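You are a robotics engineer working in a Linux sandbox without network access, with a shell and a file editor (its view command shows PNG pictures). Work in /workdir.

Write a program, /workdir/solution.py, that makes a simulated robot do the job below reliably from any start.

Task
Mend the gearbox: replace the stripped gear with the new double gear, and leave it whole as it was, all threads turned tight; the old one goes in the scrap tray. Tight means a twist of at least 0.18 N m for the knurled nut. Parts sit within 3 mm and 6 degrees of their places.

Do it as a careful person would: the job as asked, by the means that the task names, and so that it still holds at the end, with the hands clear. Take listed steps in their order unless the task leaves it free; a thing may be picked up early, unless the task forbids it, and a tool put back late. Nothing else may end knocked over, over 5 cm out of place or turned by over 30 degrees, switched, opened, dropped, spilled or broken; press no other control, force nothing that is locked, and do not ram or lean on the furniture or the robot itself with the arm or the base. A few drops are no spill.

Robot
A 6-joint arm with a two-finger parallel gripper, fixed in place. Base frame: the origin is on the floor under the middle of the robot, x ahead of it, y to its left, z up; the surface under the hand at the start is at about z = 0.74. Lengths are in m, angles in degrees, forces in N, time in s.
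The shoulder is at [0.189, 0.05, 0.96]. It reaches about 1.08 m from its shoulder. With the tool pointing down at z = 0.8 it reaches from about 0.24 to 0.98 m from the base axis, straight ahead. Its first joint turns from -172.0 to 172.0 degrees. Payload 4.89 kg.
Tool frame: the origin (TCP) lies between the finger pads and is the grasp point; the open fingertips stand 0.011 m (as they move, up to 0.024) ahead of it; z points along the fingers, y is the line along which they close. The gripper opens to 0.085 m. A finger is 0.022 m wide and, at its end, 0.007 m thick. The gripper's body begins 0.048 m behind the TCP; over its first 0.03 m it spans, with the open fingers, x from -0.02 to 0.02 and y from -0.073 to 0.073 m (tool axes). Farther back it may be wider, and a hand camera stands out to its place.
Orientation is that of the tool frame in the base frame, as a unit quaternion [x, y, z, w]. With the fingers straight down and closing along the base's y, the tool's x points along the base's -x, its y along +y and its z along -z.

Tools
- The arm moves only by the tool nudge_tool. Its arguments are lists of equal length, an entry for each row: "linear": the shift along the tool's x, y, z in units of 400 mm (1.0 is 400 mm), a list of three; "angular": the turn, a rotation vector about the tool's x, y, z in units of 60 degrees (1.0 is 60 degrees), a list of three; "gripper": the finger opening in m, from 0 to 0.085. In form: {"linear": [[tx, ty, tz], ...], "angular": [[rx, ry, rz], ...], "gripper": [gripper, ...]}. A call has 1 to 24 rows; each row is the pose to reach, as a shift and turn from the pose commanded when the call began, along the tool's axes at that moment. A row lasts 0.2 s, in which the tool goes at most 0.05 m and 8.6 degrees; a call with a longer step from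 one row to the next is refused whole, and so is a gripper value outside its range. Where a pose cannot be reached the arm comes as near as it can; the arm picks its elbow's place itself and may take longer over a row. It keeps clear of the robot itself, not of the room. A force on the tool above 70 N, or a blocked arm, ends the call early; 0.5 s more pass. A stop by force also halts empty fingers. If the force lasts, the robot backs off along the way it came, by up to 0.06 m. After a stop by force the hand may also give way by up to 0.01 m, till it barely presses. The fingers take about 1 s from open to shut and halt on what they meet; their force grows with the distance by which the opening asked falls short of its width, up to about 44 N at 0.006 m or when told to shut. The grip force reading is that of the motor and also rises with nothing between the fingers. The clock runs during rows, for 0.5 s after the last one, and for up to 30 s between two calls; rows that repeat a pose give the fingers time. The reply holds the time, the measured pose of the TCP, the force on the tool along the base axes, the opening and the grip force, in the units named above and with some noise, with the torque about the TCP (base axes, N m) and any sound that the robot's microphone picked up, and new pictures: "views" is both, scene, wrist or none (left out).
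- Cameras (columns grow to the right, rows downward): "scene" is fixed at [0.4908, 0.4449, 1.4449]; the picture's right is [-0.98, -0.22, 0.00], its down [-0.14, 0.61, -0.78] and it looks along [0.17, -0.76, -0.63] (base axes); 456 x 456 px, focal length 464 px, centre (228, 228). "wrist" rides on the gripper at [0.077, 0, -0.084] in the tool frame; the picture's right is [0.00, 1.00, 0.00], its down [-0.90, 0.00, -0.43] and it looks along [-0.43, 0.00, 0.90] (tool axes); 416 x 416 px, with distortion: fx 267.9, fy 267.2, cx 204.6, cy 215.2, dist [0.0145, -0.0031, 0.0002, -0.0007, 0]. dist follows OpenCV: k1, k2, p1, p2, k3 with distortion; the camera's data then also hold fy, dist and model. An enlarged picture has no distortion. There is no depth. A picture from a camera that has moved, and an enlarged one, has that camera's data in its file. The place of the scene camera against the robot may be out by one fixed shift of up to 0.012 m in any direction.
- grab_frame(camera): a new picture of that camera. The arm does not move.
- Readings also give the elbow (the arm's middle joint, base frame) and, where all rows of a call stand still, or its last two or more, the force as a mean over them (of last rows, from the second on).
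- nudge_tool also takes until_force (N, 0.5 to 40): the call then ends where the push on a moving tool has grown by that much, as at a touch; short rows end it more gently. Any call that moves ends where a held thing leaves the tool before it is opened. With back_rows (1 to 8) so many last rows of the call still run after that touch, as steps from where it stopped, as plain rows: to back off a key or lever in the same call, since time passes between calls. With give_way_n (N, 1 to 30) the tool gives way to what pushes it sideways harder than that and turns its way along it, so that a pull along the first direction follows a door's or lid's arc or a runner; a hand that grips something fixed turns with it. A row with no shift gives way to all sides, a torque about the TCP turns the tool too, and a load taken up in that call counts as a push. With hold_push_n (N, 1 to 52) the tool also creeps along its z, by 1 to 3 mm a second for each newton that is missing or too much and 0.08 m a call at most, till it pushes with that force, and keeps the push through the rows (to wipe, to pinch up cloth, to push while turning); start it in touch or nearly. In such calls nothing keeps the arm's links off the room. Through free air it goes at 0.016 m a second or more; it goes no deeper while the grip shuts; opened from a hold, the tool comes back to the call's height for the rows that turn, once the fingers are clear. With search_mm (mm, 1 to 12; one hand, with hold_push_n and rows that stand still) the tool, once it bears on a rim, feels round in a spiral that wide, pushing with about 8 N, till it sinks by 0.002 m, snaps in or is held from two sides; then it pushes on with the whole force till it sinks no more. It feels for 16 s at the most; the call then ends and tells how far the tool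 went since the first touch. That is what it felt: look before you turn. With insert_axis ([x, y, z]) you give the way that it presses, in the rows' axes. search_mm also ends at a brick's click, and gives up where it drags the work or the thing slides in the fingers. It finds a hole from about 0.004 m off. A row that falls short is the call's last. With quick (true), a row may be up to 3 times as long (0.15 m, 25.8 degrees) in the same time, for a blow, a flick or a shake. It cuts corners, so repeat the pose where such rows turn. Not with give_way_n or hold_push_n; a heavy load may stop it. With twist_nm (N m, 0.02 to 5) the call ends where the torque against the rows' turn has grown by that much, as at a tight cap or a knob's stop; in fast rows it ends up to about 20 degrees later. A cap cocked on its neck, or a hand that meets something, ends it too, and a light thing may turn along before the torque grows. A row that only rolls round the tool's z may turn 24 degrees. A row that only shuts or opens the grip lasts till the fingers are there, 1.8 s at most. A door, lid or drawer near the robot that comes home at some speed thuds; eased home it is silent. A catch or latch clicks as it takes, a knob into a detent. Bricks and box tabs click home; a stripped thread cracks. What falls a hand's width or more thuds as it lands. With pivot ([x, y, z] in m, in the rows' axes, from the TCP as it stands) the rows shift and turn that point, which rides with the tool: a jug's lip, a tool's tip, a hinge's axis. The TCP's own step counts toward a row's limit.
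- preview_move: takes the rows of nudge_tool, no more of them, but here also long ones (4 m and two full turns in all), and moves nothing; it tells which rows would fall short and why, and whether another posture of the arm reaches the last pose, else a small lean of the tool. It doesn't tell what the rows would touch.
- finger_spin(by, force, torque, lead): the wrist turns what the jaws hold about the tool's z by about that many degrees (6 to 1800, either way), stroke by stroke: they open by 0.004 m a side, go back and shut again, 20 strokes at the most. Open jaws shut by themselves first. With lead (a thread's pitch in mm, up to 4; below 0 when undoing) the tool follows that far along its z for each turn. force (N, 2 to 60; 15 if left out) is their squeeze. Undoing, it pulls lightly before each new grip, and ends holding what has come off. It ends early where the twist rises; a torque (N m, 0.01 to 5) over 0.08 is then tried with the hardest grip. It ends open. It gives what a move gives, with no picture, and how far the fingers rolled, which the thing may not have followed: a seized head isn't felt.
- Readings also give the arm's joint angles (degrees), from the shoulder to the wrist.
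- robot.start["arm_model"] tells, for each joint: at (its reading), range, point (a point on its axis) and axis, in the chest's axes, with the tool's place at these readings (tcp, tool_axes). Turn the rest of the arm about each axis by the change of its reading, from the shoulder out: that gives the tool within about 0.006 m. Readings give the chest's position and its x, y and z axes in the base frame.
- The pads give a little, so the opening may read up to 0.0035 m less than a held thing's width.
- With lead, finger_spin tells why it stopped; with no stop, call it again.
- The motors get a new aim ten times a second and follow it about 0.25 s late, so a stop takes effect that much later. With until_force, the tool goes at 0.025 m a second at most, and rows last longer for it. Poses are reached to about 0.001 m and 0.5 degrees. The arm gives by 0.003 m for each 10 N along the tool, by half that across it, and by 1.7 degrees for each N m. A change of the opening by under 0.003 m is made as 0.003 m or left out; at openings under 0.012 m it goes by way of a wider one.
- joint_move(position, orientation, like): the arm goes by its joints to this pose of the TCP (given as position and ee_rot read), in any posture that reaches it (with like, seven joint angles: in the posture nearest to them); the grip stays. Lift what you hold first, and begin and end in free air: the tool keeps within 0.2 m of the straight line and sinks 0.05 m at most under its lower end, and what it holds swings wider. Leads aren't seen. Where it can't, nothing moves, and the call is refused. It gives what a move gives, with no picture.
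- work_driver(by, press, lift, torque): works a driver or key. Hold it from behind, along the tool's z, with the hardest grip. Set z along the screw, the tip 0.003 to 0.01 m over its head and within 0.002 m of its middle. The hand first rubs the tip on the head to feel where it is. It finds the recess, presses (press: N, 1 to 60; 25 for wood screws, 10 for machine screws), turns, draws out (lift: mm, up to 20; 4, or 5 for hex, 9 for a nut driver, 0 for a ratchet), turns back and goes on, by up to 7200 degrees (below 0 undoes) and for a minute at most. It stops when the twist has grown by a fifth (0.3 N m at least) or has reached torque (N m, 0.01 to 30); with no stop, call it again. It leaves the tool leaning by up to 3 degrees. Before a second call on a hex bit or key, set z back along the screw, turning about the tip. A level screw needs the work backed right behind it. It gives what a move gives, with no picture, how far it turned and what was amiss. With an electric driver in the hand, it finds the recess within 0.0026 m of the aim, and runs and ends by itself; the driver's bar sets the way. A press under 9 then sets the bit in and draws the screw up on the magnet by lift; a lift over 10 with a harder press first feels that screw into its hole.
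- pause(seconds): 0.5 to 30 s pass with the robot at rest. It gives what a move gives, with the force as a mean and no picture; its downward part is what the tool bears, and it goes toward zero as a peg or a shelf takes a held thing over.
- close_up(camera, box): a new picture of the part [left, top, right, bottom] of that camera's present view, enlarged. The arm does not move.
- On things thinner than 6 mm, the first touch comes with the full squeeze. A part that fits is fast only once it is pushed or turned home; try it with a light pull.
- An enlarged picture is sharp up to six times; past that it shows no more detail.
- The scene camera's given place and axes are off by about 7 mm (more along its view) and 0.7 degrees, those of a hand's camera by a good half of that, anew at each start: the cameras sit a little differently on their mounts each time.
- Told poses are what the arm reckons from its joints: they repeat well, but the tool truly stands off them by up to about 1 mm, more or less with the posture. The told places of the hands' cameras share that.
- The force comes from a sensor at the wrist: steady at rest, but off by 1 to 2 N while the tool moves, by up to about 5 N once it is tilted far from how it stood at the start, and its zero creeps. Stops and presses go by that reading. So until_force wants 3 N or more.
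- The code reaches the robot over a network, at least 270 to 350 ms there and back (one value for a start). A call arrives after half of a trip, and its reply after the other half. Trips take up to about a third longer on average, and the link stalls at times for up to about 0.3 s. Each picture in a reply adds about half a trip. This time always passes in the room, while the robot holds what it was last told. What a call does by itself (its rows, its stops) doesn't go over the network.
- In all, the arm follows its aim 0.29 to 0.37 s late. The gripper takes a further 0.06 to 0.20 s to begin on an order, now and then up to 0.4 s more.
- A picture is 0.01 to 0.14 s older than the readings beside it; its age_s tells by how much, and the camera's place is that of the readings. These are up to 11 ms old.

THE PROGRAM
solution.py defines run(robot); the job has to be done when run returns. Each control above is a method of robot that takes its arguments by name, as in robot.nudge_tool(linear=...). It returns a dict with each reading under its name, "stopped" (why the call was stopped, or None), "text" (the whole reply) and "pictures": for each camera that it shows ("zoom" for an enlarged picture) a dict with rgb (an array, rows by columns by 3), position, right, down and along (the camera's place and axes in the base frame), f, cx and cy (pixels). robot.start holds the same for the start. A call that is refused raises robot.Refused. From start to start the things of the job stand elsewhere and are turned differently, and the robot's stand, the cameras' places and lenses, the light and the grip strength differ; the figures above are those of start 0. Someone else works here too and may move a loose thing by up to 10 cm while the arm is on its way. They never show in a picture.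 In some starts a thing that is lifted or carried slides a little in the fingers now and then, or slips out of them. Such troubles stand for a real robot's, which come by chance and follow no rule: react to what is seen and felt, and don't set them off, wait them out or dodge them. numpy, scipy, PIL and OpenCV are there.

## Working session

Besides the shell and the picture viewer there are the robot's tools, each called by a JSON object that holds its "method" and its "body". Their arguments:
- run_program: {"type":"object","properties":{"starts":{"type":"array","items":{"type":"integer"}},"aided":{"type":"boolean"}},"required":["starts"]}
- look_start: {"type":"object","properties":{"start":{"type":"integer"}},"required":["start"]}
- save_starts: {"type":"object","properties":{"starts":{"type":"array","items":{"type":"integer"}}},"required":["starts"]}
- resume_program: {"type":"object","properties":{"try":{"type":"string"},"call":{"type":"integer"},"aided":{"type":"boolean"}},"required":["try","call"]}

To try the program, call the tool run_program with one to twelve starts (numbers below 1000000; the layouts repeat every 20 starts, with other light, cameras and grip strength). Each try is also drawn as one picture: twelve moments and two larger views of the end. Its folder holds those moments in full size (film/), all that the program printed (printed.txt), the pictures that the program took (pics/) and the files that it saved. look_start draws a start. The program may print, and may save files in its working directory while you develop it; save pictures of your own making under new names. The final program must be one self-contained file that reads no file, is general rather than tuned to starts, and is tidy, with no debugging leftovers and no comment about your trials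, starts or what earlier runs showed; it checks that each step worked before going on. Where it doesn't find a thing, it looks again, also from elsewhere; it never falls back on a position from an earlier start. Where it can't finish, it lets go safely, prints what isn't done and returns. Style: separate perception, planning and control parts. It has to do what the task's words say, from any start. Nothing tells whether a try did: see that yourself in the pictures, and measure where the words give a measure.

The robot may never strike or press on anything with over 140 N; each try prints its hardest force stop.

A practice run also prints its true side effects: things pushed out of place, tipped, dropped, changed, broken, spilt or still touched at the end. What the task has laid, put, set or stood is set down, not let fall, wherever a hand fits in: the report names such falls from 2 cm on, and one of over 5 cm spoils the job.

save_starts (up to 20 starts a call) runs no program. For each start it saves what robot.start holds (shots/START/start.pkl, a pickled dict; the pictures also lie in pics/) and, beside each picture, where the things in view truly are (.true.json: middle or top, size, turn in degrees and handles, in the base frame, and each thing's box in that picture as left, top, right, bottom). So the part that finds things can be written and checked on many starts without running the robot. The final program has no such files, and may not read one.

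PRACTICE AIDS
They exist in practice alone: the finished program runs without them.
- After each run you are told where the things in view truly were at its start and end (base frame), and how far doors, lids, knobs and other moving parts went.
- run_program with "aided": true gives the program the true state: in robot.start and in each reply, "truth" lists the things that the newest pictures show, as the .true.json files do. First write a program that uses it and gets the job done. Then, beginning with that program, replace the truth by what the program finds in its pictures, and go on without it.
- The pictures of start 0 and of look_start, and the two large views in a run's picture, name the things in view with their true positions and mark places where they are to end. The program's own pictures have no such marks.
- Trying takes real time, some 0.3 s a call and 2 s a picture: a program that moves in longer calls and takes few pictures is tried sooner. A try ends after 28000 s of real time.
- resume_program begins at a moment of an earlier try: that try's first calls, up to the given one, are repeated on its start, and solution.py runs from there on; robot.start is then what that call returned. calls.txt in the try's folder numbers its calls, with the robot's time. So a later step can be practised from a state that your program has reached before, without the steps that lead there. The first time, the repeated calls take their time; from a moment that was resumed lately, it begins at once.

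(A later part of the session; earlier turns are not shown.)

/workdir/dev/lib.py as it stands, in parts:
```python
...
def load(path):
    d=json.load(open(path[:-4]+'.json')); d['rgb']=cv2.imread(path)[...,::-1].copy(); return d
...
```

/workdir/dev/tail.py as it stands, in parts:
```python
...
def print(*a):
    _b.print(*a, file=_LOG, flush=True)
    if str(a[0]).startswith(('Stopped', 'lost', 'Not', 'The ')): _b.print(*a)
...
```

```bash
cd /workdir && cat src/e_job.py
```

```text
# ======================================================================================
# The job
# ======================================================================================

TABLE_Z = 0.74
TRIES = 6
TIGHTENING_TORQUE = 0.3     # N m
GOOD_FIT = 0.55             # share of a part's outline that has to agree with its pose


def surroundings(shape, pose, margin):
    """Points that enclose a part with a margin, to enlarge a picture on."""
    length, width = np.abs(shape.footprint).max(axis=0) + margin
    outline = rectangle(2 * length, 2 * width) if shape.period == np.pi else circle(length)
    return pose.apply(stretch(outline, 0, shape.height))


class Job:
    def __init__(self, robot):
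        self.arm = Arm(robot)
        self.reach = self.arm.reach
        self.eyes = Eyes(robot, self.arm)
        self.bench = Bench(TABLE_Z)
        self.part = self.held = None        # the part in the hand, and its pose in the tool frame

    def steps(self):
        bench = self.bench
        return [
            ("find the gearbox", self.find_gearbox),
            ("measure the gearbox", self.measure),
            ("take off the first nut", lambda: self.take_out(bench.nuts[0])),
            ("take off the second nut", lambda: self.take_out(bench.nuts[1])),
            ("take off the bridge", lambda: self.take_out(bench.bridge)),
            ("take off the output gear", lambda: self.take_out(bench.output)),
            ("put the stripped gear in the scrap tray", self.scrap),
            ("fit the new gear", lambda: self.put_back(bench.new)),
            ("fit the output gear", lambda: self.put_back(bench.output)),
            ("fit the bridge", lambda: self.put_back(bench.bridge)),
            ("tighten the first nut", lambda: self.put_back(bench.nuts[1])),
            ("tighten the second nut", lambda: self.put_back(bench.nuts[0])),
        ]

    # ---- getting about

    def go(self, target):
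        """Moves to a pose, over everything on the board."""
        drop = fingertip(0.0) if self.held is None else max(fingertip(0.0), self.held.p[2])
        self.arm.travel(target, self.bench.safe_z + drop)

    def look(self, points=None):
        """A picture in which the held part counts as part of the hand."""
        held = [] if self.held is None else [
            surroundings(self.part.shape, self.arm.pose * self.held, 5 * MM)]
        return self.eyes.look(points, held)

    # ---- finding things

    def overview(self, target, yaw, height=0.45):
        pose = overview_pose(self.reach, self.eyes.camera, target, yaw, height)
        if pose is None:
            return None
        if self.held is None:
            self.arm.grip = FULL_OPENING
        self.go(pose)
        return self.look()

    def overviews(self):
        """Pictures of the board: the whole of it first, then each end from nearer by."""
        board = self.bench.board
        yaw = min((board.yaw + np.pi / 2, board.yaw - np.pi / 2),
                  key=lambda y: abs(self.reach.twist(hand_pose(board.p, y))))
        for along, turn, height in ((0, 0, 0.47), (0.18, 25, 0.36), (-0.18, -25, 0.36), (0, 30, 0.55)):
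            picture = self.overview(board.apply([along, 0, 0]), yaw + turn * DEG, height)
            if picture is not None:
                yield picture

    def find_gearbox(self):
        bench = self.bench
        bench.board = find_board(self.eyes.scene(), bench.board_z)
        for azimuth in np.array([-40, -10, 20, 50, -70]) * DEG:
            if bench.board is None:
                target = self.reach.base * [1, 1, 0] + 0.65 * heading(azimuth) + UP * bench.board_z
                picture = self.overview(target, azimuth + np.pi)
                bench.board = picture and find_board(picture, bench.board_z)
        if bench.board is None:
            raise Trouble("the project board is not to be seen")
        self.survey()

    def survey(self):
        """Finds the gearbox, the tray and the bare parts of the board anew."""
        bench = self.bench
        for picture in self.overviews():
            teal, red = TEAL.mask(picture), RED.mask(picture)
            frames = find_footprints(picture, PLATE_SHAPE, ~teal & ~red, bench.plate_z, bench.board.p, 0.3, 0.45)
            if not frames:
                continue
            if bench.frame is None:
                blue = BLUE.mask(picture)
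                bench.frame = max((frames[0], frames[0].turned(np.pi)), key=lambda frame: np.sum(
                    blue & picture.draw([surroundings(OUTPUT_SHAPE, frame * Pose(OUTPUT_SEAT), 0)])))
            elif apart(frames[0].p, bench.frame.p) > 5 * MM or abs(wrap(frames[0].yaw - bench.frame.yaw, np.pi)) > 4 * DEG:
                bench.frame = level(frames[0].p, bench.frame.yaw + wrap(frames[0].yaw - bench.frame.yaw, np.pi))
            trays = find_footprints(picture, TRAY_SHAPE, red, bench.board_z, bench.board.p, 0.4)
            bench.tray = trays[0] if trays else bench.tray
            bench.free_plan = Plan(bench.board.p, 0.35, bench.board_z, 3 * MM)
            bench.free = bench.free_plan.lay(picture, teal) > 0.8
            return picture
        raise Trouble("the gearbox is not to be seen")

    def measure(self):
        """Calibrates the hand camera on the gearbox's plate, with its height felt by a touch."""
        bench, arm = self.bench, self.arm
        for _ in range(3):
            pictures = []
            for pose in calibration_poses(bench, self.reach, self.eyes.camera):
                self.go(pose)
                pictures.append(self.look(surroundings(PLATE_SHAPE, bench.frame, 18 * MM)))
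            mount, frame, agreement = calibrate(pictures, bench.frame)
            if len(pictures) >= 4 and agreement > 0.6:
                top = frame.apply([-35 * MM, 0, BRIDGE_SEAT[2] + BRIDGE_SHAPE.height])
                touch = backed_off(hand_pose(top, working_yaw(bench, self.reach)), fingertip(13 * MM))
                arm.grip = 13 * MM
                self.go(touch.raised(22 * MM))
                met = arm.feel(touch.raised(-10 * MM), 1.5 * MM, 3.0)
                rise = arm.pose.p[2] - touch.p[2]
                arm.move(touch.raised(35 * MM))
                if met and abs(rise) < 7 * MM:
                    bench.board_z += rise
                    self.eyes.mount, bench.frame, _ = calibrate(pictures, frame.raised(rise))
                    return
            self.survey()
        raise Trouble("the gearbox could not be measured")

    def sight_gearbox(self):
        """Measures the gearbox's pose from close by, and gives the picture."""
        bench, arm = self.bench, self.arm
        for attempt in range(3):
            yaw = working_yaw(bench, self.reach)
            sides = [0.0] if self.held is None else [75 * MM, -75 * MM]
            views = [view_pose(self.eyes.camera, bench.frame.p, yaw, 0.175 + 0.03 * attempt, 0.07, side)
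                     for side in sides]
            view = self.reach.first(sorted(views, key=lambda pose: apart(pose.p, arm.pose.p)))
            if view is None:
                raise Trouble("the gearbox is out of reach")
            self.go(view)
            picture = self.look(surroundings(PLATE_SHAPE, bench.frame, 12 * MM))
            frame, agreement = fit(picture, PLATE_SHAPE, METAL, bench.frame, 0.05 * MM, 0.02 * DEG,
                                   10 * MM, gearbox_works(bench.frame))
            if agreement > 0.7:
                bench.frame = level([*frame.p[:2], bench.plate_z], frame.yaw)
                return picture
            self.survey()
        raise Trouble("the gearbox is not to be seen")

    def find(self, part):
        """Looks all over the board for a part that is not where it was."""
        bench = self.bench
        for picture in self.overviews():
            found = find_footprints(picture, part.shape, part.colour.mask(picture), bench.board_z,
                                    bench.board.p, 0.42, 0.5)
            others = [p.pose.p for p in bench.parts if p is not part and p.pose and p.shape is part.shape]
            for pose in found:
                if clearance(pose.p[None], bench.boxes()[:1]) > 0 and all(
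                        apart(pose.p, p) > 15 * MM for p in others):
                    part.pose = pose
                    return
        raise Trouble(f"the {part.name} is not to be seen")

    def sight(self, part):
        """Measures a resting part from where the hand is; gives a hand yaw that suits it, or None."""
        shape, bench = part.shape, self.bench
        picture = self.look(surroundings(shape, part.pose, 20 * MM))
        for guess in find_footprints(picture, shape, part.colour.mask(picture), part.pose.p[2], part.pose.p, 25 * MM):
            guesses = [guess, guess.turned(np.pi)] if shape is BRIDGE_SHAPE else [guess]
            if shape is BRIDGE_SHAPE:
                bright = METAL.mask(picture)
                guesses = [min(guesses, key=lambda g: np.sum(bright & picture.draw(
                    [g.apply(stretch(circle(5 * MM, OUTPUT_SEAT[0]), shape.height, shape.height))])))]
            pose, agreement = fit(picture, shape, part.colour, guesses[0], 0.2 * MM, 0.1 * DEG)
            if agreement > GOOD_FIT:
                part.pose = level([*pose.p[:2], bench.board_z], pose.yaw)
                if shape is DOUBLE_SHAPE:
                    return tooth_phase(picture, BRIGHT, part.pose.apply([0, 0, shape.height]))
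                return part.pose.yaw if shape is BRIDGE_SHAPE else self.arm.aim.yaw
        return None

    def check_grip(self):
        """Measures how the part sits in the fingers; tells whether the picture showed that well."""
        part, tool = self.part, self.arm.pose
        picture = self.eyes.look(surroundings(part.shape, tool * self.held, 8 * MM))
        pose, agreement = fit(picture, part.shape, part.colour, tool * self.held, 3 * MM, 3 * DEG, 5 * MM)
        if abs(pose.p[2] - (tool * self.held).p[2]) < 1.7 * MM:
            guess = pose.at_height((tool * self.held).p[2])
            pose, agreement = fit(picture, part.shape, part.colour, guess, 0.05 * MM, 3 * DEG, 2 * MM)
        if agreement > GOOD_FIT:
            self.held = tool.inv() * pose
        return agreement > GOOD_FIT

    # ---- taking hold and letting go

    def reach_for(self, part, grasp):
        """Brings the open fingers round a part; tells whether nothing was in the way."""
        self.arm.grip = part.width + JAW_ROOM
        self.go(backed_off(grasp, 30 * MM))
        if self.arm.feel(grasp, 3 * MM, 5.0):
            self.arm.move(backed_off(grasp, HOVER))
            return False
        return True

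    def grip(self, part, pose):
        if not self.arm.close_on(part.width):
            self.let_go(part)
            return False
        self.part, self.held = part, self.arm.pose.inv() * pose
        self.held.p[1] = 0.0
        return True

    def let_go(self, part):
        self.arm.set_fingers(part.width + JAW_ROOM)
        self.part = self.held = None
        self.arm.move(backed_off(self.arm.aim, HOVER))

    def pick_from_board(self, part):
        """Picks up a loose part, looking at it last from just above."""
        bench, arm, shunned = self.bench, self.arm, []
        flat_yaw = working_yaw(bench, self.reach) if part.pose is None or part.shape is not BRIDGE_SHAPE else part.pose.yaw
        for _ in range(2 * TRIES):
            if part.pose is None:
                self.find(part)
                flat_yaw = part.pose.yaw
            grasp = plan_grasp(bench, self.reach, self.eyes.camera, part, flat_yaw, arm.aim, shunned)
            arm.grip = part.width + JAW_ROOM
            self.go(backed_off(grasp, HOVER))
            flat_yaw = self.sight(part)
            if flat_yaw is None:
                part.pose = None
                continue
            grasp = plan_grasp(bench, self.reach, self.eyes.camera, part, flat_yaw, arm.aim, shunned)
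            if apart(backed_off(grasp, HOVER).p, arm.aim.p) > 15 * MM:
                continue
            arm.move(backed_off(grasp, HOVER - 15 * MM))
            if arm.feel(grasp, 3 * MM, 5.0):
                shunned.append(grasp.yaw)
                arm.move(backed_off(grasp, HOVER))
            elif self.grip(part, part.pose):
                part.pose = None
                arm.line(arm.aim.raised(25 * MM), 6 * MM)
                return
        raise Trouble(f"the {part.name} could not be picked up")

    def pick_from_gearbox(self, part):
        """Takes a part off its pin; a nut is unscrewed for that."""
        bench, arm = self.bench, self.arm
        for _ in range(TRIES):
            arm.grip = FULL_OPENING
            picture = self.sight_gearbox()
            seat, yaw = bench.seat(part), working_yaw(bench, self.reach)
            if part.shape is DOUBLE_SHAPE:
                yaw += wrap(tooth_phase(picture, BRIGHT, seat.apply([0, 0, part.shape.height])) - yaw, SMALL_PITCH)
            if not self.reach_for(part, grasp_pose(part, seat, yaw)):
                continue
            if part.shape is NUT_SHAPE:
                self.unscrew(part, yaw)
            elif not self.grip(part, seat):
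                continue
            part.seated = False
            self.draw_off(part)
            return
        raise Trouble(f"the {part.name} could not be gripped")

    def unscrew(self, nut, yaw):
        arm = self.arm
        for _ in range(8):
            if "come off" in arm.spin(-720, 1.0, nut.width) and arm.held_width:
                self.part = nut
                self.held = arm.pose.inv() * level(arm.pose.apply([0, 0, fingertip(nut.width) + 4 * MM]))
                return
        raise Trouble("the nut does not come off")

    def draw_off(self, part):
        """Lifts the held part clear of its pin, without lifting the gearbox with it."""
        arm = self.arm
        clear = (self.bench.seat(part).raised(part.entry + 6 * MM) * self.held.inv()).p[2]
        for _ in range(4):
            if arm.aim.p[2] > clear - 1 * MM or not arm.feel(arm.aim.at_height(clear), 2.5 * MM, 7.0, give_way_n=3):
                return
        raise Trouble(f"the {part.name} sticks")

    def set_down(self, spot):
        """Sets the held part down at a level pose; tells whether it came to rest at that height."""
        arm, part = self.arm, self.part
        tool = spot * self.held.inv()
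        self.go(tool.raised(35 * MM))
        met = arm.feel(tool.raised(12 * MM), 4 * MM, 4.0) or arm.feel(tool.raised(-8 * MM), 1.5 * MM, 4.0)
        if not met or arm.pose.p[2] - tool.p[2] > 6 * MM:
            arm.move(tool.raised(35 * MM))
            return False
        part.pose = level([*(arm.pose * self.held).p[:2], spot.p[2]], spot.yaw)
        self.let_go(part)
        return True

    def park(self):
        """Sets the held part down on a bare place of the board."""
        bench, part = self.bench, self.part
        for _ in range(3):
            reserved = []
            for other in (bench.bridge, bench.output):
                if other.seated and other is not part:
                    held = grasp_pose(other, Pose(), 0).inv()
                    spot = plan_parking(bench, self.reach, self.eyes.camera, other, held, reserved)
                    reserved.append((spot, *np.abs(other.shape.footprint).max(axis=0) + 15 * MM, spot.p[2] + 10 * MM))
            if self.set_down(plan_parking(bench, self.reach, self.eyes.camera, part, self.held, reserved)):
                return
            self.survey()
        raise Trouble(f"the {part.name} could not be set down")

    # ---- taking apart

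    def take_out(self, part):
        self.survey()
        try:
            self.pick_from_gearbox(part)
            self.park()
        except Dropped:
            self.lost()
            self.survey()

    def lost(self):
        print("lost", self.part.name)
        self.part.pose = None
        self.part = self.held = None

    def scrap(self):
        bench, old = self.bench, self.bench.old
        self.survey()
        for _ in range(TRIES):
            try:
                self.pick_from_gearbox(old) if old.seated else self.pick_from_board(old)
                return self.scrap_once()
            except Dropped:
                self.lost()

    def scrap_once(self):
        bench, old = self.bench, self.bench.old
        for _ in range(TRIES):
            if not self.sight_tray():
                self.survey()
                continue
            points, boxes = hand_points(old.width + JAW_ROOM, self.eyes.camera), bench.boxes()[:2]
            spots = [level(bench.tray.p + UP * TRAY_FLOOR, (self.arm.pose * self.held).yaw + turn * DEG)
                     for turn in (0, 45, -45, 90, -90)]
            spots = [s for s in spots if self.reach.allows(s * self.held.inv())]
            spot = max(spots, key=lambda s: min(clearance((s * self.held.inv()).apply(points), boxes), 10 * MM))
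            if self.set_down(spot):
                return
        raise Trouble("the stripped gear could not be set in the tray")

    def sight_tray(self):
        bench = self.bench
        yaw = working_yaw(bench, self.reach)
        view = bench.tray and self.reach.first(
            view_pose(self.eyes.camera, bench.tray.p, yaw + turn * DEG, 0.23, 0.015) for turn in (0, 60, -60, 120))
        if view is None:
            return False
        self.go(view)
        picture = self.look()
        found = find_footprints(picture, TRAY_SHAPE, RED.mask(picture), bench.board_z, bench.tray.p, 0.05)
        if not found:
            return False
        pose, agreement = fit(picture, TRAY_SHAPE, RED, found[0], 0.2 * MM, 0.1 * DEG, 12 * MM)
        bench.tray = level([*pose.p[:2], bench.board_z], pose.yaw)
        return agreement > GOOD_FIT

    # ---- putting together

    def put_back(self, part):
        for _ in range(TRIES):
            try:
                return self.put_back_once(part)
            except Dropped:
                self.lost()
        raise Trouble("dropped too often")

    def put_back_once(self, part):
        for _ in range(TRIES):
            if self.held is None:
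                self.pick_from_board(part)
            if (hand_pose([0, 0, 0], 0) * self.held).tilt > 4 * DEG:
                self.survey()
                self.park()
                continue
            picture = self.sight_gearbox()
            if not self.check_grip() or (hand_pose([0, 0, 0], 0) * self.held).tilt > 4 * DEG:
                self.park()
                continue
            tool = self.seating_pose(part, picture)
            if self.screw_on(part, tool) if part.shape is NUT_SHAPE else self.slide_on(part, tool):
                part.seated = True
                return
        raise Trouble(f"the {part.name} does not go on")

    def seating_pose(self, part, picture):
        """The upright tool pose at which the held part is on its seat, a gear in mesh with its mate."""
        bench = self.bench
        yaw = working_yaw(bench, self.reach)
        now = (hand_pose([0, 0, 0], yaw) * self.held).yaw
        if part is bench.bridge:
            yaw += wrap(bench.frame.yaw - now)
        elif part is bench.new:
            mate = tooth_phase(picture, BRASS, bench.frame.apply(PINION_TOP))
            yaw += wrap(meshing_phase(mate, SMALL_TEETH, bench.frame.yaw, BIG_TEETH) - now, BIG_PITCH)
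        elif part is bench.output:
            mate = bench.small_phase
            yaw += wrap(meshing_phase(mate, SMALL_TEETH, bench.frame.yaw, BIG_TEETH) - now, BIG_PITCH)
        return hand_pose(bench.seat(part).p, yaw) * Pose(-self.held.p)

    def slide_on(self, part, tool):
        """Lowers the held part over its pin and onto its seat; tells whether it got there."""
        arm = self.arm
        self.go(tool.raised(part.entry + 8 * MM))
        gap = np.inf
        for attempt in range(8):
            met = arm.feel(arm.aim.at_height(tool.p[2] - 4 * MM), 1.5 * MM, 7.0, give_way_n=2)
            gap, before = arm.pose.p[2] - tool.p[2], gap
            if not met or gap > part.entry + 3 * MM:
                break
            if gap < 2.5 * MM:
                if before - gap > 0.7 * MM and attempt < 7:
                    continue
                if part is self.bench.new:
                    self.bench.small_phase = arm.pose.yaw
                self.let_go(part)
                return True
            if before - gap > 1 * MM:
                continue
            if gap > part.entry - 3 * MM or part.shape is BRIDGE_SHAPE:
                arm.search()
            else:
                arm.move(arm.aim.raised(2.5 * MM))
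                pin = Pose(self.bench.seat(part).p)
                arm.move(pin * level([0, 0, 0], BIG_PITCH * 0.35) * pin.inv() * arm.aim)
        self.draw_off(part)
        return False

    def screw_on(self, nut, tool):
        """Starts the held nut on its stud and turns it tight; tells whether its thread caught."""
        arm = self.arm
        self.go(tool.raised(nut.entry + 6 * MM))
        for attempt in range(4):
            met = arm.feel(arm.aim.at_height(tool.p[2] + nut.entry - 7 * MM), 1 * MM, 4.0, give_way_n=2)
            gap = arm.pose.p[2] - tool.p[2]
            if not met or gap > nut.entry + 4 * MM:
                break
            if gap > nut.entry or attempt % 2:
                arm.search()
            axis = (arm.pose * self.held).p
            arm.twirl(axis, -100 * DEG)
            if arm.feel(arm.aim.raised(4 * MM), 1 * MM, 3.5):
                self.tighten(nut, axis)
                return True
            arm.twirl(axis, 100 * DEG, push=False)
        self.draw_off(nut)
        return False

    def tighten(self, nut, axis):
        arm = self.arm
        arm.set_fingers(nut.width + JAW_ROOM)
        self.part = self.held = None
        seat = self.bench.seat(nut)
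        for turns in range(0, 12, 2):
            height = max(NUT_TRAVEL - turns * THREAD_PITCH_MM * MM, 0)
            arm.move(grasp_pose(nut, level([*axis[:2], seat.p[2] + height]), arm.aim.yaw))
            if "torque asked for" in arm.spin(720, TIGHTENING_TORQUE, nut.width):
                self.let_go(nut)
                return
            axis = arm.pose.p
        raise Trouble("the nut does not get tight")


def run(robot):
    job = Job(robot)
    steps = job.steps()
    for number, (name, step) in enumerate(steps):
        try:
            step()
        except (Trouble, robot.Refused) as trouble:
            print(f"Stopped: {trouble}. Not done: " + "; ".join(name for name, _ in steps[number:]) + ".")
            return
        print(f"Done: {name}.")
```

```bash
cd /workdir && cat dev/build.py dev/tail.py dev/lib.py dev/sf.py dev/ev.py dev/mont.py; ls runs runs/014_start6 | head -80
```

```text
"""build.py [dev] [stop=N] [resume=runs/xxx:step] [extra=file]"""
import sys,pickle,re
s=''.join(open(f'/workdir/src/{n}.py').read() for n in('a_model','b_see','c_plan','d_control','e_job'))
a=dict(x.split('=') if '=' in x else (x,1) for x in sys.argv[1:])
if 'dev' in a:
    s+=open('/workdir/dev/tail.py').read()
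    if 'stop' in a: s+=f"\nSTOP={a['stop']}\n"
    if 'resume' in a:
        run,i=a['resume'].split(':'); st=open(f'/workdir/{run}/state{int(i):02d}.txt').read()
        d=pickle.load(open('/workdir/shots/%d/start.pkl'%(int(re.search(r'start(\d+)',run).group(1))%20),'rb'))
        lens={k:(v.tolist() if hasattr(v,'tolist') else v) for k,v in d['pictures']['wrist'].items() if k!='rgb'}
        s+=f"\nRESUME={st}\nSTART0={dict(arm_model=d['arm_model'],lens=lens,**{k:d[k] for k in('chest position','chest axes')})!r}\n"
        print('resume at call',eval(st)['n'])
    if 'extra' in a: s+=open(a['extra']).read()
open('/workdir/solution.py','w').write(s)


# ---------------- dev logging (not part of the final program)
import pickle, time as _time, os
import builtins as _b
_LOG = open('log.txt', 'w')
def print(*a):
    _b.print(*a, file=_LOG, flush=True)
    if str(a[0]).startswith(('Stopped', 'lost', 'Not', 'The ')): _b.print(*a)
np.set_printoptions(precision=2, suppress=True, linewidth=200)
_S = {'n': 0, 'job': None, 'fits': 0, 'T0': _time.time()}
def _show(pose, ref=Pose()):
    q = ref.inv() * pose; z = q.rot.apply(UP); return '%s yaw %.2f tilt %s' % (q.p * 1e3, q.yaw / DEG, z[:2] / DEG)
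class _Spy:
    def __init__(s, r): s.r = r; s.start = r.start; s.Refused = r.Refused; s.last = r.start; s.seen = {}
    def __getattr__(s, name):
        def call(**k):
            _S['n'] += 1
            r = getattr(s.r, name)(**k)
            if 'position' in r:
                s.last = r
                o = {a: b for a, b in k.items() if a not in ('linear', 'angular', 'gripper')}
                extra = [l for l in r['text'].split('\n') if not l.startswith(('t:', 'position', 'ee_rot', 'ft_force', 'mean force', 'torque', 'opening', 'grasp_force', 'joint', 'elbow', 'chest'))]
                ex = ' | '.join(extra).replace("the force on the tool changed by as much as was asked; the commanded pose now lies on the row's line, as far along as the tool got", 'FORCE')
                print('   #%d t%.0f %s %s -> %s yaw%.1f F%s Tz%.2f o%.1f %s' % (_S['n'], r['t'], name[:5], o or '', np.array(r['position']) * 1e3, Pose(r['position'], Rotation.from_quat(r['ee_rot'])).yaw / DEG, np.array(r.get('mean force', r['ft_force'])), r['torque'][2], r['opening'] * 1e3, ex))
            for i, t in enumerate(r.get('truth', [])):
                if any(w in t['name'] for w in ('gear', 'nut', 'bridge', 'tray')) and 'centre' in t and 'board' not in t['name'] and 'leaf' not in t['name']:
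                    key = (t['name'], tuple(t['centre']), t.get('yaw'), t.get('tilt'))
                    c = np.array(t['centre']); tp = np.array(s.last.get('position', [0, 0, 0]))
                    if key not in s.seen:
                        s.seen[key] = 1; j = _S['job']
                        rel = ('rel %s' % (Pose(tp, Rotation.from_quat(s.last['ee_rot'])).inv().apply(c) * 1e3).round(0)) if np.linalg.norm(c - tp) < 0.06 else ''
                        print('      TRUE', *key, rel)
            return r
        return call
_fit = fit
def fit(picture, shape, colour, guess, height_play, tilt_play, *a, **k):
    pose, q = _fit(picture, shape, colour, guess, height_play, tilt_play, *a, **k)
    nm = [n for n, v in globals().items() if v is shape][0]; cn = [n for n, v in globals().items() if v is colour][0]
    _S['fits'] += 1; j = _S['job']
    print('    fit%d #%d %s q%.2f %s | d %s' % (_S['fits'], _S['n'], nm, q, _show(pose), (pose.p - guess.p) * 1e3))
    pickle.dump(dict(rgb=picture.rgb.astype(np.uint8), clear=picture.clear, f=picture.focal, c=picture.centre, told=(picture.told.p, picture.told.rot), cam=(picture.camera.p, picture.camera.rot), shape=nm, colour=cn, guess=(guess.p, guess.rot), pose=(pose.p, pose.rot), q=q, plays=(height_play, tilt_play), tool=(j.arm.pose.p, j.arm.pose.rot), opening=j.arm.opening, board_z=j.bench.board_z, n=_S['n']), open('fit%03d.pkl' % _S['fits'], 'wb'))
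    return pose, q
_cal = calibrate
def calibrate(pictures, frame):
    m, f, q = _cal(pictures, frame); print('    calib', len(pictures), m.p * 1e3, m.rot.as_rotvec() / DEG, _show(f), 'q%.2f' % q); return m, f, q
def _trace(name):
    f = getattr(Job, name)
    def g(self, *a, **k):
        print('  >', name, *[getattr(x, 'name', '') for x in a]); r = f(self, *a, **k)
        if name == 'check_grip': print('    held', r, _show(hand_pose([0, 0, 0], 0) * self.held))
        return r
    setattr(Job, name, g)
for _n in [n for n in vars(Job) if callable(getattr(Job, n)) and n not in ('__init__', 'steps', 'go', 'look', 'overview', 'overviews', 'grip', 'let_go', 'reach_for', 'seating_pose') and not n.startswith('_')]: _trace(_n)
def _pk(p): return None if p is None else (p.p.tolist(), p.rot.as_quat().tolist())
def _up(p): return None if p is None else Pose(p[0], Rotation.from_quat(p[1]))
_steps = Job.steps
RESUME = None
def steps(self):
    _S['job'] = self; out = []; b = self.bench
    if RESUME:
        st = RESUME; b.board_z = st['z']; b.board, b.frame, b.tray, self.eyes.mount, self.eyes.on_tool = map(_up, st['poses']); b.small_phase = st['ph']
        for p, (s, q) in zip(b.parts, st['parts']): p.seated = s; p.pose = _up(q)
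        _S['n'] = st['n']; self.survey()
    for i, (name, f) in enumerate(_steps(self)):
        if RESUME and i < RESUME['i']: continue
        def g(i=i, f=f, name=name):
            st = dict(i=i, n=_S['n'], z=float(b.board_z), ph=float(getattr(b, 'small_phase', 0) or 0), poses=[_pk(p) for p in (b.board, b.frame, b.tray, self.eyes.mount, self.eyes.on_tool)], parts=[(p.seated, _pk(p.pose)) for p in b.parts])
            open('state%02d.txt' % i, 'w').write(repr(st)); print('== step', i, name, 'after call', _S['n'], 'real %.0f' % (_time.time() - _S['T0'])); f()
        out.append((name, g))
    return out[:STOP - (RESUME['i'] if RESUME else 0)]
Job.steps = steps
STOP = 99
START0 = None
_run = run
def run(robot):
    spy = _Spy(robot)
    if START0:
        spy.start = dict(robot.start); spy.start['arm_model'] = START0['arm_model']; spy.start['chest position'] = START0['chest position']; spy.start['chest axes'] = START0['chest axes']
        lens = dict(START0['lens'], rgb=np.zeros((416, 416, 3), np.uint8)); spy.start['pictures'] = {'wrist': lens, 'scene': {'rgb': np.zeros((456, 456, 3), np.uint8)}}
    try: _run(spy)
    except Exception:
        import traceback; print(traceback.format_exc()); raise
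    _b.print('real', round(_time.time() - _S['T0']), _time.strftime('%H:%M:%S'))
import json,sys,time
exec(open('/workdir/src/a_model.py').read()+open('/workdir/src/b_see.py').read())
np.set_printoptions(precision=2,suppress=True,linewidth=200)
def load(path):
    d=json.load(open(path[:-4]+'.json')); d['rgb']=cv2.imread(path)[...,::-1].copy(); return d
CAM=Pose([.077,0,-.0845],Rotation.from_matrix(np.array([[0,1,0],[-.9026,0,-.4305],[-.4305,0,.9026]]).T))
def pic(path,mount=Pose(),opening=.085):
    s=load(path); tool=told_camera(s)*CAM.inv(); p=Picture(s,mount,[tool.apply(h) for h in hand_solids(opening)]); p.tool=tool; return p
def overlay(p,shape,pose,hid=(),k=2):
    im=p.rgb.copy(); im[~p.clear]=im[~p.clear]*.7+[70,0,70]; im=cv2.resize(im,None,fx=k,fy=k,interpolation=cv2.INTER_CUBIC).clip(0,255).astype(np.uint8)
    for e,c in zip(visible_edges(p,shape,pose,hid),[(255,0,0),(255,255,0)]):
        for u in p.project(pose.apply(e[:,:3])): cv2.circle(im,tuple(np.rint((u+.5)*k-.5).astype(int)),1,c,-1)
    return im[...,::-1]
def sheet(ims,n,path='/workdir/dev/m.png',sz=None):
    ims=[cv2.resize(i,(sz,sz),interpolation=cv2.INTER_AREA) if sz else i for i in ims]
    while len(ims)%n: ims.append(np.zeros_like(ims[0]))
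    cv2.imwrite(path,np.vstack([np.hstack(ims[i:i+n]) for i in range(0,len(ims),n)]))
def show(pose,ref=Pose()):
    q=ref.inv()*pose; z=q.rot.apply(UP); return '%s yaw %.2f tilt %s'%(q.p*1e3,q.yaw/DEG,z[:2]/DEG)
import pickle
def loadfit(path):
    d=pickle.load(open(path,'rb')); p=Picture.__new__(Picture); p.rgb=d['rgb'].astype(np.float32)
    p.hsv=cv2.cvtColor(cv2.GaussianBlur(p.rgb,(0,0),0.7)/255,cv2.COLOR_RGB2HSV); p.focal=d['f']; p.centre=d['c']; p.told=Pose(*d['told']); p.camera=Pose(*d['cam']); p.clear=d['clear']
    p.tool=Pose(*d['tool']); p.opening=d['opening']; p.shape=globals()[d['shape']]; p.colour=globals()[d['colour']]; p.guess=Pose(*d['guess']); p.pose=Pose(*d['pose']); p.q=d['q']; p.plays=d['plays']; p.board_z=d['board_z']; p.name=d['shape']
    return p
exec(open('/workdir/dev/lib.py').read())
run=sys.argv[1]; n=int(sys.argv[2]); ims=[]
for i in sys.argv[3:]:
    p=loadfit(f'/workdir/runs/{run}/fit{int(i):03d}.pkl'); im=np.ascontiguousarray(overlay(p,p.shape,p.pose,k=2)); cv2.putText(im,f'{i} q{p.q:.2f}',(5,30),0,1,(0,255,255),2); ims.append(im)
sheet(ims,n,sz=1300//n if n>1 else None)
"""events in aided logs: slides in hand, slips, things moved, searches"""
import sys,re,glob,numpy as np
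for d in sorted(glob.glob(f'/workdir/runs/{sys.argv[1]}_start*'),key=lambda x:int(x.split('start')[1])):
    print('---',d.split('/')[-1]); last={}; call=''; fn=''
    for l in open(d+'/log.txt'):
        if l.startswith('   #'): call=l.split()[0]+' '+l.split()[1]+' '+l.split()[2]; 
        if l.startswith('  >'): fn=l[4:].strip()
        if 'left the tool' in l or 'search_mm' in l or l.startswith(('Stopped','Traceback','lost','note')): print('  ',fn,'|',l.strip()[:130])
        m=re.match(r'\s+TRUE (.*?) \((.*?)\) (\S+) (\S+) (?:rel \[(.*)\])?',l)
        if m:
            n=m.group(1); c=np.array(eval(m.group(2))); rel=np.array(m.group(5).split(),float) if m.group(5) else None; tilt=float(m.group(4))
            if rel is not None and np.abs(rel[:2]).max()<12 and rel[2]<40:
                if n in last and last[n] is not None and 'finge' not in call and (np.abs(rel-last[n][0]).max()>2.5 or abs(tilt-last[n][1])>3) and int(call.split()[0][1:])-last[n][2]<6: print('   slide',n,call,fn,last[n][:2],'->',rel,tilt)
                last[n]=(rel,tilt,int(call.split()[0][1:]))
import sys,cv2,numpy as np,os
out=sys.argv[1]; n=int(sys.argv[2]); sz=int(sys.argv[3]); fs=sys.argv[4:]
ims=[]
for f in fs:
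    im=cv2.imread(f); im=cv2.resize(im,(sz,int(sz*im.shape[0]/im.shape[1])),interpolation=cv2.INTER_CUBIC if sz>im.shape[1] else cv2.INTER_AREA)
    c=np.zeros((sz,sz,3),np.uint8); c[:min(sz,im.shape[0])]=im[:sz]
    lab='/'.join([p for p in f.split('/') if p not in('runs','pics')])[:-4]
    cv2.putText(c,lab,(3,12),0,0.4,(0,0,0),3);cv2.putText(c,lab,(3,12),0,0.4,(0,255,255),1); ims.append(c)
while len(ims)%n: ims.append(np.zeros_like(ims[0]))
cv2.imwrite(out,np.vstack([np.hstack(ims[i:i+n]) for i in range(0,len(ims),n)]))
runs:
002_start2
003_start2
004_start2
005_start2
006_start2
007_start2
008_start2
009_start0
009_start5
009_start8
010_start0
011_start0
012_start0
013_start0
014_start1
014_start10
014_start11
014_start12
014_start2
014_start3
014_start4
014_start5
014_start6
014_start7
014_start8
014_start9

runs/014_start6:
calls.txt
film
film.png
fit001.pkl
fit002.pkl
fit003.pkl
fit004.pkl
fit005.pkl
fit006.pkl
fit007.pkl
fit008.pkl
fit009.pkl
fit010.pkl
fit011.pkl
fit012.pkl
fit013.pkl
fit014.pkl
fit015.pkl
fit016.pkl
fit017.pkl
fit018.pkl
fit019.pkl
fit020.pkl
fit021.pkl
fit022.pkl
fit023.pkl
fit024.pkl
fit025.pkl
fit026.pkl
fit027.pkl
fit028.pkl
fit029.pkl
fit030.pkl
fit031.pkl
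fit032.pkl
fit033.pkl
fit034.pkl
fit035.pkl
fit036.pkl
fit037.pkl
fit038.pkl
fit039.pkl
log.txt
pics
printed.txt
solution.py
state00.txt
state01.txt
state02.txt
state03.txt
state04.txt
```

```bash
cd /workdir && ls runs/014_start6/pics | head -60 | tr '\n' ' '; cat runs/014_start6/printed.txt | head -40; python3 dev/ev.py 014 | head -60; nproc; free -g | head -2
```

```text
000_scene.json 000_scene.png 000_wrist.json 000_wrist.png 001_zoom.json 001_zoom.png 003_zoom.json 003_zoom.png 006_zoom.json 006_zoom.png 008_zoom.json 008_zoom.png 011_zoom.json 011_zoom.png 013_zoom.json 013_zoom.png 016_zoom.json 016_zoom.png 024_zoom.json 024_zoom.png 027_zoom.json 027_zoom.png 051_zoom.json 051_zoom.png 054_zoom.json 054_zoom.png 070_zoom.json 070_zoom.png 072_zoom.json 072_zoom.png 074_zoom.json 074_zoom.png 089_zoom.json 089_zoom.png 092_zoom.json 092_zoom.png 102_zoom.json 102_zoom.png 104_zoom.json 104_zoom.png 107_zoom.json 107_zoom.png 115_zoom.json 115_zoom.png 125_zoom.json 125_zoom.png 128_zoom.json 128_zoom.png 135_zoom.json 135_zoom.png 146_zoom.json 146_zoom.png 153_zoom.json 153_zoom.png 154_zoom.json 154_zoom.png 164_zoom.json 164_zoom.png 167_zoom.json 167_zoom.png lost knurled nut
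lost output gear
lost knurled nut
Stopped: the knurled nut could not be picked up. Not done: tighten the second nut.
real 1113 02:51:15
--- 014_start1
--- 014_start2
   slide double gear #116 t664 nudge survey (array([-0.,  0., 25.]), 0.0) -> [-0. -0. 25.] 8.0
   slide double gear #118 t674 nudge set_down (array([-0., -0., 25.]), 8.0) -> [-1.  0. 25.] 0.0
   slide_on new double gear | #146 t742 nudge {'hold_push_n': 8, 'search_mm': 4} -> [ 634.4 -495.   821.3] yaw94.8 F[0.72 1.2  5.77] Tz0.04 o22.9 the tool went 
   slide_on new double gear | #160 t776 nudge {'hold_push_n': 8, 'search_mm': 4} -> [ 634.2 -495.2  821.3] yaw96.6 F[0.81 2.13 5.71] Tz0.04 o22.9 the tool went 
   slide_on new double gear | #173 t807 nudge {'hold_push_n': 8, 'search_mm': 4} -> [ 634.5 -495.5  829.1] yaw99.8 F[0.65 1.75 6.05] Tz0.02 o22.9 the tool went 
   slide output gear #244 t932 nudge slide_on output gear (array([-1., -0., 23.]), 1.0) -> [-1.  1. 22.] 7.0
   slide output gear #245 t934 nudge slide_on output gear (array([-1.,  1., 22.]), 7.0) -> [-2.  0. 22.] 11.0
   slide output gear #246 t936 nudge slide_on output gear (array([-2.,  0., 22.]), 11.0) -> [-1.  0. 22.] 18.0
   slide output gear #267 t970 nudge set_down (array([-1., -0., 22.]), 17.0) -> [-1.  1. 22.] 1.0
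   slide output gear #293 t1018 nudge slide_on output gear (array([-0.,  1., 22.]), 13.0) -> [-1.  0. 22.] 18.0
   slide output gear #308 t1043 nudge set_down (array([-1.,  1., 22.]), 16.0) -> [-1.  0. 22.] 0.0
   draw_off output gear | Stopped: the output gear does not go on. Not done: fit the output gear; fit the bridge; tighten the first nut; tighten the second 
--- 014_start3
   survey | Stopped: the gearbox is not to be seen. Not done: fit the bridge; tighten the first nut; tighten the second nut.
--- 014_start4
   survey | Stopped: the gearbox could not be measured. Not done: measure the gearbox; take off the first nut; take off the second nut; take o
--- 014_start5
   slide double gear #118 t685 nudge survey (array([ 1., -0., 26.]), 0.0) -> [ 1.  1. 25.] 12.0
   slide double gear #120 t694 nudge set_down (array([ 1.,  1., 25.]), 12.0) -> [ 1. -0. 26.] 0.0
--- 014_start6
   set_down | #50 t530 nudge  -> [ 540.7 -469.3  867.9] yaw114.8 F[-0.5 -0.1 -0.1] Tz0.02 o0.0 stopped in row 9: the held thing left the tool; t
   lost | lost knurled nut
   set_down | #79 t608 nudge  -> [ 736.7 -552.3  820.2] yaw90.2 F[-1.3 -0.1  0.3] Tz0.02 o0.0 stopped in row 4: the held thing left the tool; th
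   lost | lost output gear
   slide double gear #112 t689 nudge survey (array([ 0., -0., 25.]), 0.0) -> [-1. -1. 25.] 4.0
   slide double gear #114 t699 nudge set_down (array([-1., -1., 25.]), 4.0) -> [-0. -0. 25.] 0.0
   sight_gearbox | #217 t1073 nudge  -> [ 526.9 -552.3  865.6] yaw149.6 F[-0.8 -0.3 -0.6] Tz0.00 o0.0 stopped in row 4: the held thing left the tool;
   lost | lost knurled nut
   sight knurled nut | Stopped: the knurled nut could not be picked up. Not done: tighten the second nut.
--- 014_start7
--- 014_start8
   slide double gear #117 t682 nudge survey (array([ 1., -0., 27.]), 0.0) -> [ 2. -0. 27.] 24.0
   slide double gear #119 t692 nudge set_down (array([ 1., -0., 27.]), 24.0) -> [ 1. -0. 27.] 0.0
--- 014_start9
   survey | Stopped: the gearbox is not to be seen. Not done: take off the first nut; take off the second nut; take off the bridge; take off t
--- 014_start10
   unscrew knurled nut | Stopped: the nut does not come off. Not done: take off the second nut; take off the bridge; take off the output gear; put the stri
--- 014_start11
   slide double gear #118 t676 nudge sight_gearbox (array([ 1.,  0., 24.]), 0.0) -> [ 1. -0. 24.] 4.0
   slide double gear #121 t680 nudge set_down (array([-0., -0., 24.]), 4.0) -> [ 0. -1. 25.] 0.0
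   slide double gear #122 t682 nudge set_down (array([ 0., -1., 25.]), 0.0) -> [ 1. -0. 22.] 2.0
--- 014_start12
2
               total        used        free      shared  buff/cache   available
Mem:               3           0           3           0           0           3
```

```bash
cd /workdir && for s in 1 2 3 4 5 6 7 8 9 10 11 12; do ls runs/014_start$s/pics/*.png | sed -n 4p; done > /tmp/l.txt; cat /tmp/l.txt; python3 dev/mont.py dev/m.png 4 400 $(cat /tmp/l.txt)
```

```text
runs/014_start1/pics/003_zoom.png
runs/014_start2/pics/003_zoom.png
runs/014_start3/pics/003_zoom.png
runs/014_start4/pics/003_zoom.png
runs/014_start5/pics/003_zoom.png
runs/014_start6/pics/003_zoom.png
runs/014_start7/pics/003_zoom.png
runs/014_start8/pics/003_zoom.png
runs/014_start9/pics/003_zoom.png
runs/014_start10/pics/003_zoom.png
runs/014_start11/pics/003_zoom.png
runs/014_start12/pics/003_zoom.png
```

View /workdir/dev/m.png

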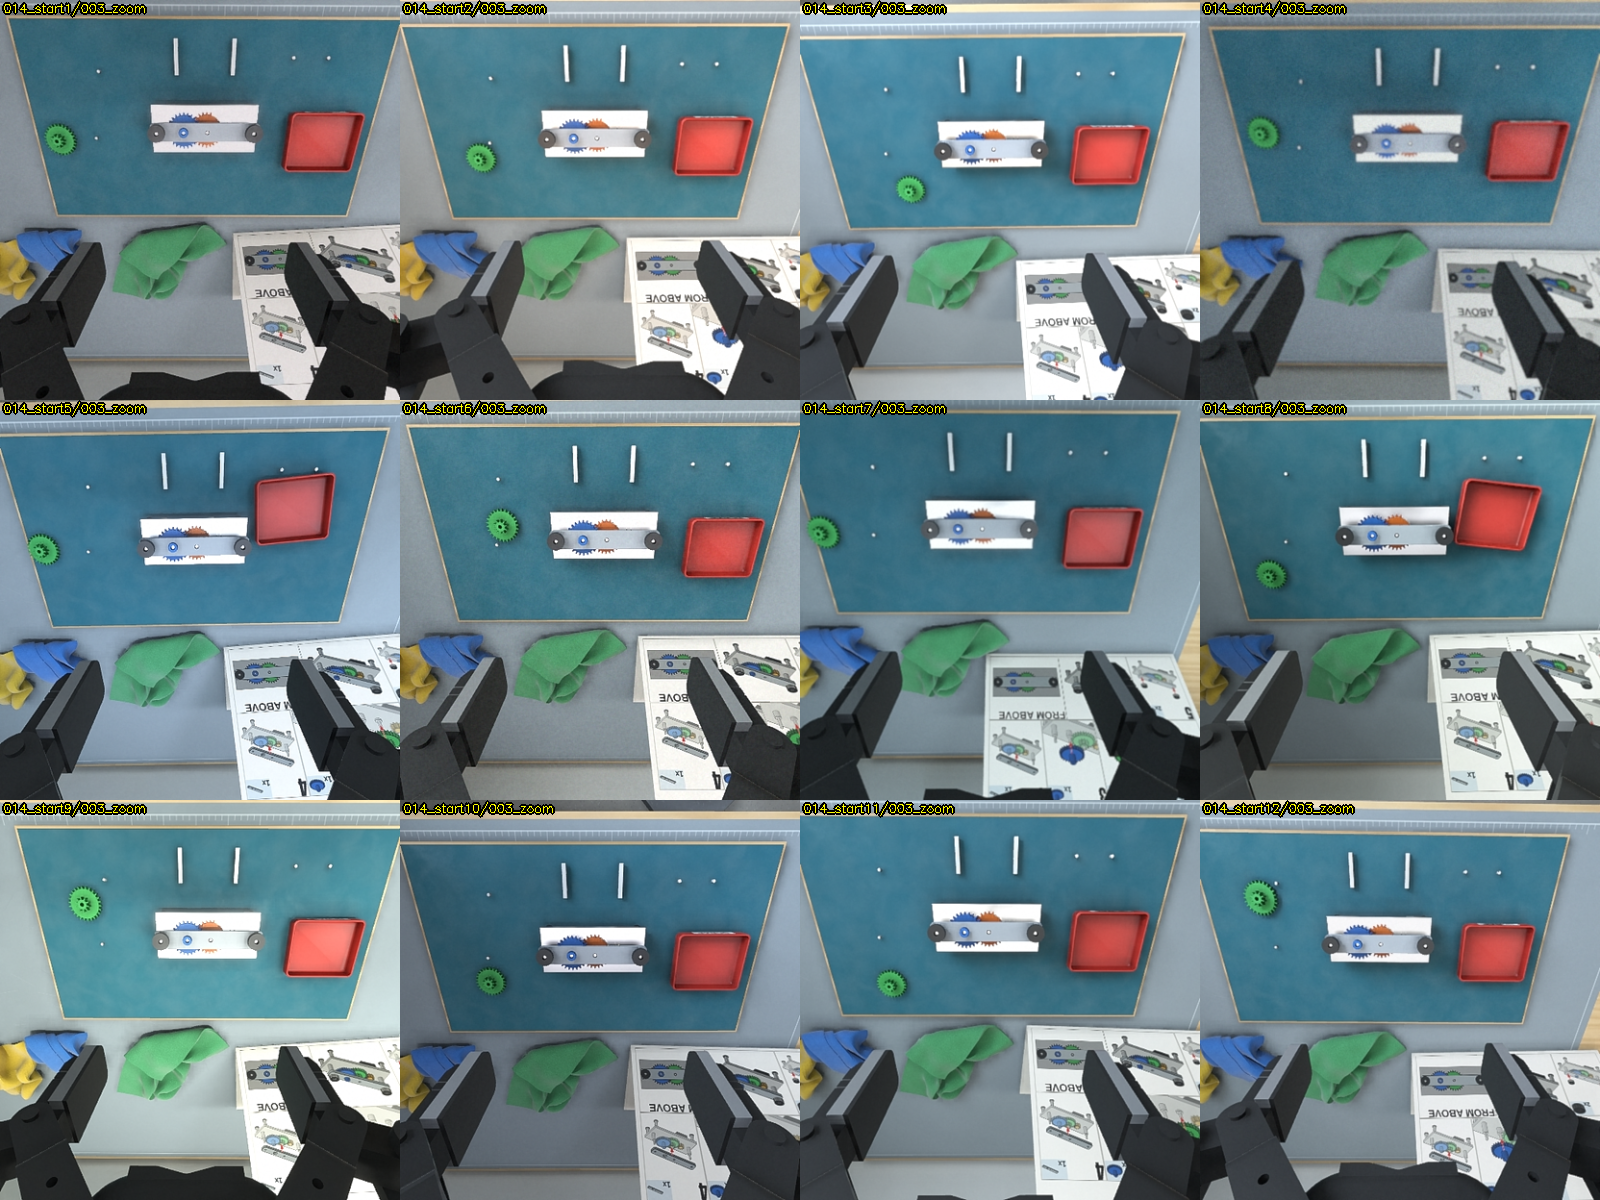

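```bash
cd /workdir && python3 - <<'E'
import json,glob
for s in (0,7,13):
    seen={}
    for f in glob.glob(f'shots/{s}/pics/*.true.json'):
        d=json.load(open(f))
        for t in (d if isinstance(d,list) else d.get('things',d)):
            seen[t['name']+str(t.get('centre'))]={k:v for k,v in t.items() if k not in('box','handles')}
    print(s)
    for v in seen.values():
        if s==0 or any(w in v['name'] for w in('leaf','board','sheet','instr')): print('  ',v)
E
cat dev/col.py; python3 -c "
import pickle;d=pickle.load(open('/workdir/shots/0/start.pkl','rb'));print(d['arm_model'])"
```

```text
0
   {'name': 'double gear', 'centre': [0.574, -0.567, 0.76], 'size': [0.055, 0.056, 0.02], 'yaw': 171.0, 'tilt': 0, 'foot_top_z': [0.75, 0.77]}
   {'name': 'output gear', 'centre': [0.585, -0.383, 0.811], 'size': [0.055, 0.056, 0.026], 'yaw': -90.0, 'tilt': 0, 'foot_top_z': [0.798, 0.824]}
   {'name': 'bearing bridge', 'centre': [0.585, -0.35, 0.814], 'size': [0.168, 0.028, 0.008], 'yaw': -90.0, 'tilt': 0, 'foot_top_z': [0.81, 0.818]}
   {'name': 'knurled nut', 'centre': [0.585, -0.277, 0.825], 'size': [0.026, 0.026, 0.014], 'yaw': -90.0, 'tilt': 0, 'foot_top_z': [0.818, 0.832]}
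   {'name': 'knurled nut', 'centre': [0.585, -0.423, 0.825], 'size': [0.026, 0.026, 0.014], 'yaw': -90.0, 'tilt': 0, 'foot_top_z': [0.818, 0.832]}
   {'name': 'stripped gear', 'centre': [0.585, -0.346, 0.798], 'size': [0.055, 0.056, 0.02], 'yaw': -90.0, 'tilt': 0, 'foot_top_z': [0.788, 0.808]}
   {'name': 'scrap tray', 'top': [0.61, -0.145, 0.754], 'size': [0.114, 0.094], 'yaw': -90.0}
   {'name': 'gearbox frame', 'centre': [0.585, -0.35, 0.788], 'size': [0.172, 0.076, 0.076], 'yaw': -90.0, 'tilt': 0, 'foot_top_z': [0.75, 0.826]}
   {'name': 'motor pinion', 'centre': [0.585, -0.31, 0.791], 'moves': 'turns', 'axis': [0.0, 0.0, 1.0], 'pivot': [0.585, -0.31, 0.785], 'now': 0.0, 'shut_open': [0.0, 360.0]}
   {'name': 'gearbox project board', 'centre': [0.595, -0.35, 0.749], 'size': [0.6, 0.34, 0.019], 'yaw': -90.0, 'tilt': 0, 'foot_top_z': [0.74, 0.759]}
7
   {'name': 'gearbox leaflet', 'centre': [0.814, -0.287, 0.873], 'size': [0.42, 0.193, 0.265], 'yaw': -90.0, 'tilt': 0, 'foot_top_z': [0.74, 1.005]}
13
import pickle, json, numpy as np, cv2
np.set_printoptions(precision=2,suppress=True,linewidth=200)
for s in range(20):
  d=pickle.load(open(f'shots/{s}/start.pkl','rb')); out=f'{s:2d}'
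  for c in ('scene','wrist'):
    rgb=d['pictures'][c]['rgb']; h=cv2.cvtColor(rgb.astype(np.float32)/255,cv2.COLOR_RGB2HSV); H,S,V=h[...,0],h[...,1],h[...,2]
    H=np.where(H>330,H-360,H)
    for nm,lo,hi,sm in [('teal',160,208,.3),('blue',209,245,.55),('grn',90,155,.5),('or',12,34,.62),('red',-20,11,.5)]:
        m=(H>lo)&(H<hi)&(S>sm)&(V>.2)
        if nm=='teal': out+=' | teal '+' '.join('%3.0f'%v for v in np.percentile(H[m],[3,50,97]))+' s%.2f v%.2f'%(np.median(S[m]),np.median(V[m]))
        else: out+=f' {nm} '+('%3.0f/%.2f'%(np.median(H[m]),np.median(S[m])) if m.sum()>15 else '        ')
  print(out)
{'at': [-68.69, 14.72, 0.0, 84.09, 98.76, 89.95, -68.67], 'range': [[-170.0, 170.0], [-95.0, 112.0], [0.0, 0.0], [2.0, 164.0], [-66.0, 273.0], [-170.0, 170.0], [-175.0, 175.0]], 'point': [[0.06, 0.0, 0.0], [0.1886, 0.0501, 0.0], [0.1886, 0.0501, 0.0], [0.1058, -0.0981, 0.4111], [0.2465, -0.459, 0.351], [0.3649, -0.4128, 0.351], [0.4012, -0.5059, 0.2509]], 'axis': [[0.0, 0.0, 1.0], [0.9316, 0.3634, 0.0], [0.0, 0.0, 0.0], [0.9316, 0.3634, 0.0], [-0.9316, -0.3634, 0.0], [-0.3634, 0.9316, 0.0008], [0.0005, 0.0011, -1.0]], 'slides': [False, False, False, False, False, False, False], 'tcp': [0.4013, -0.5057, 0.1089], 'tool_axes': [[-1.0, 0.0005, -0.0005], [0.0005, 1.0, 0.0011], [0.0005, 0.0011, -1.0]]}
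```

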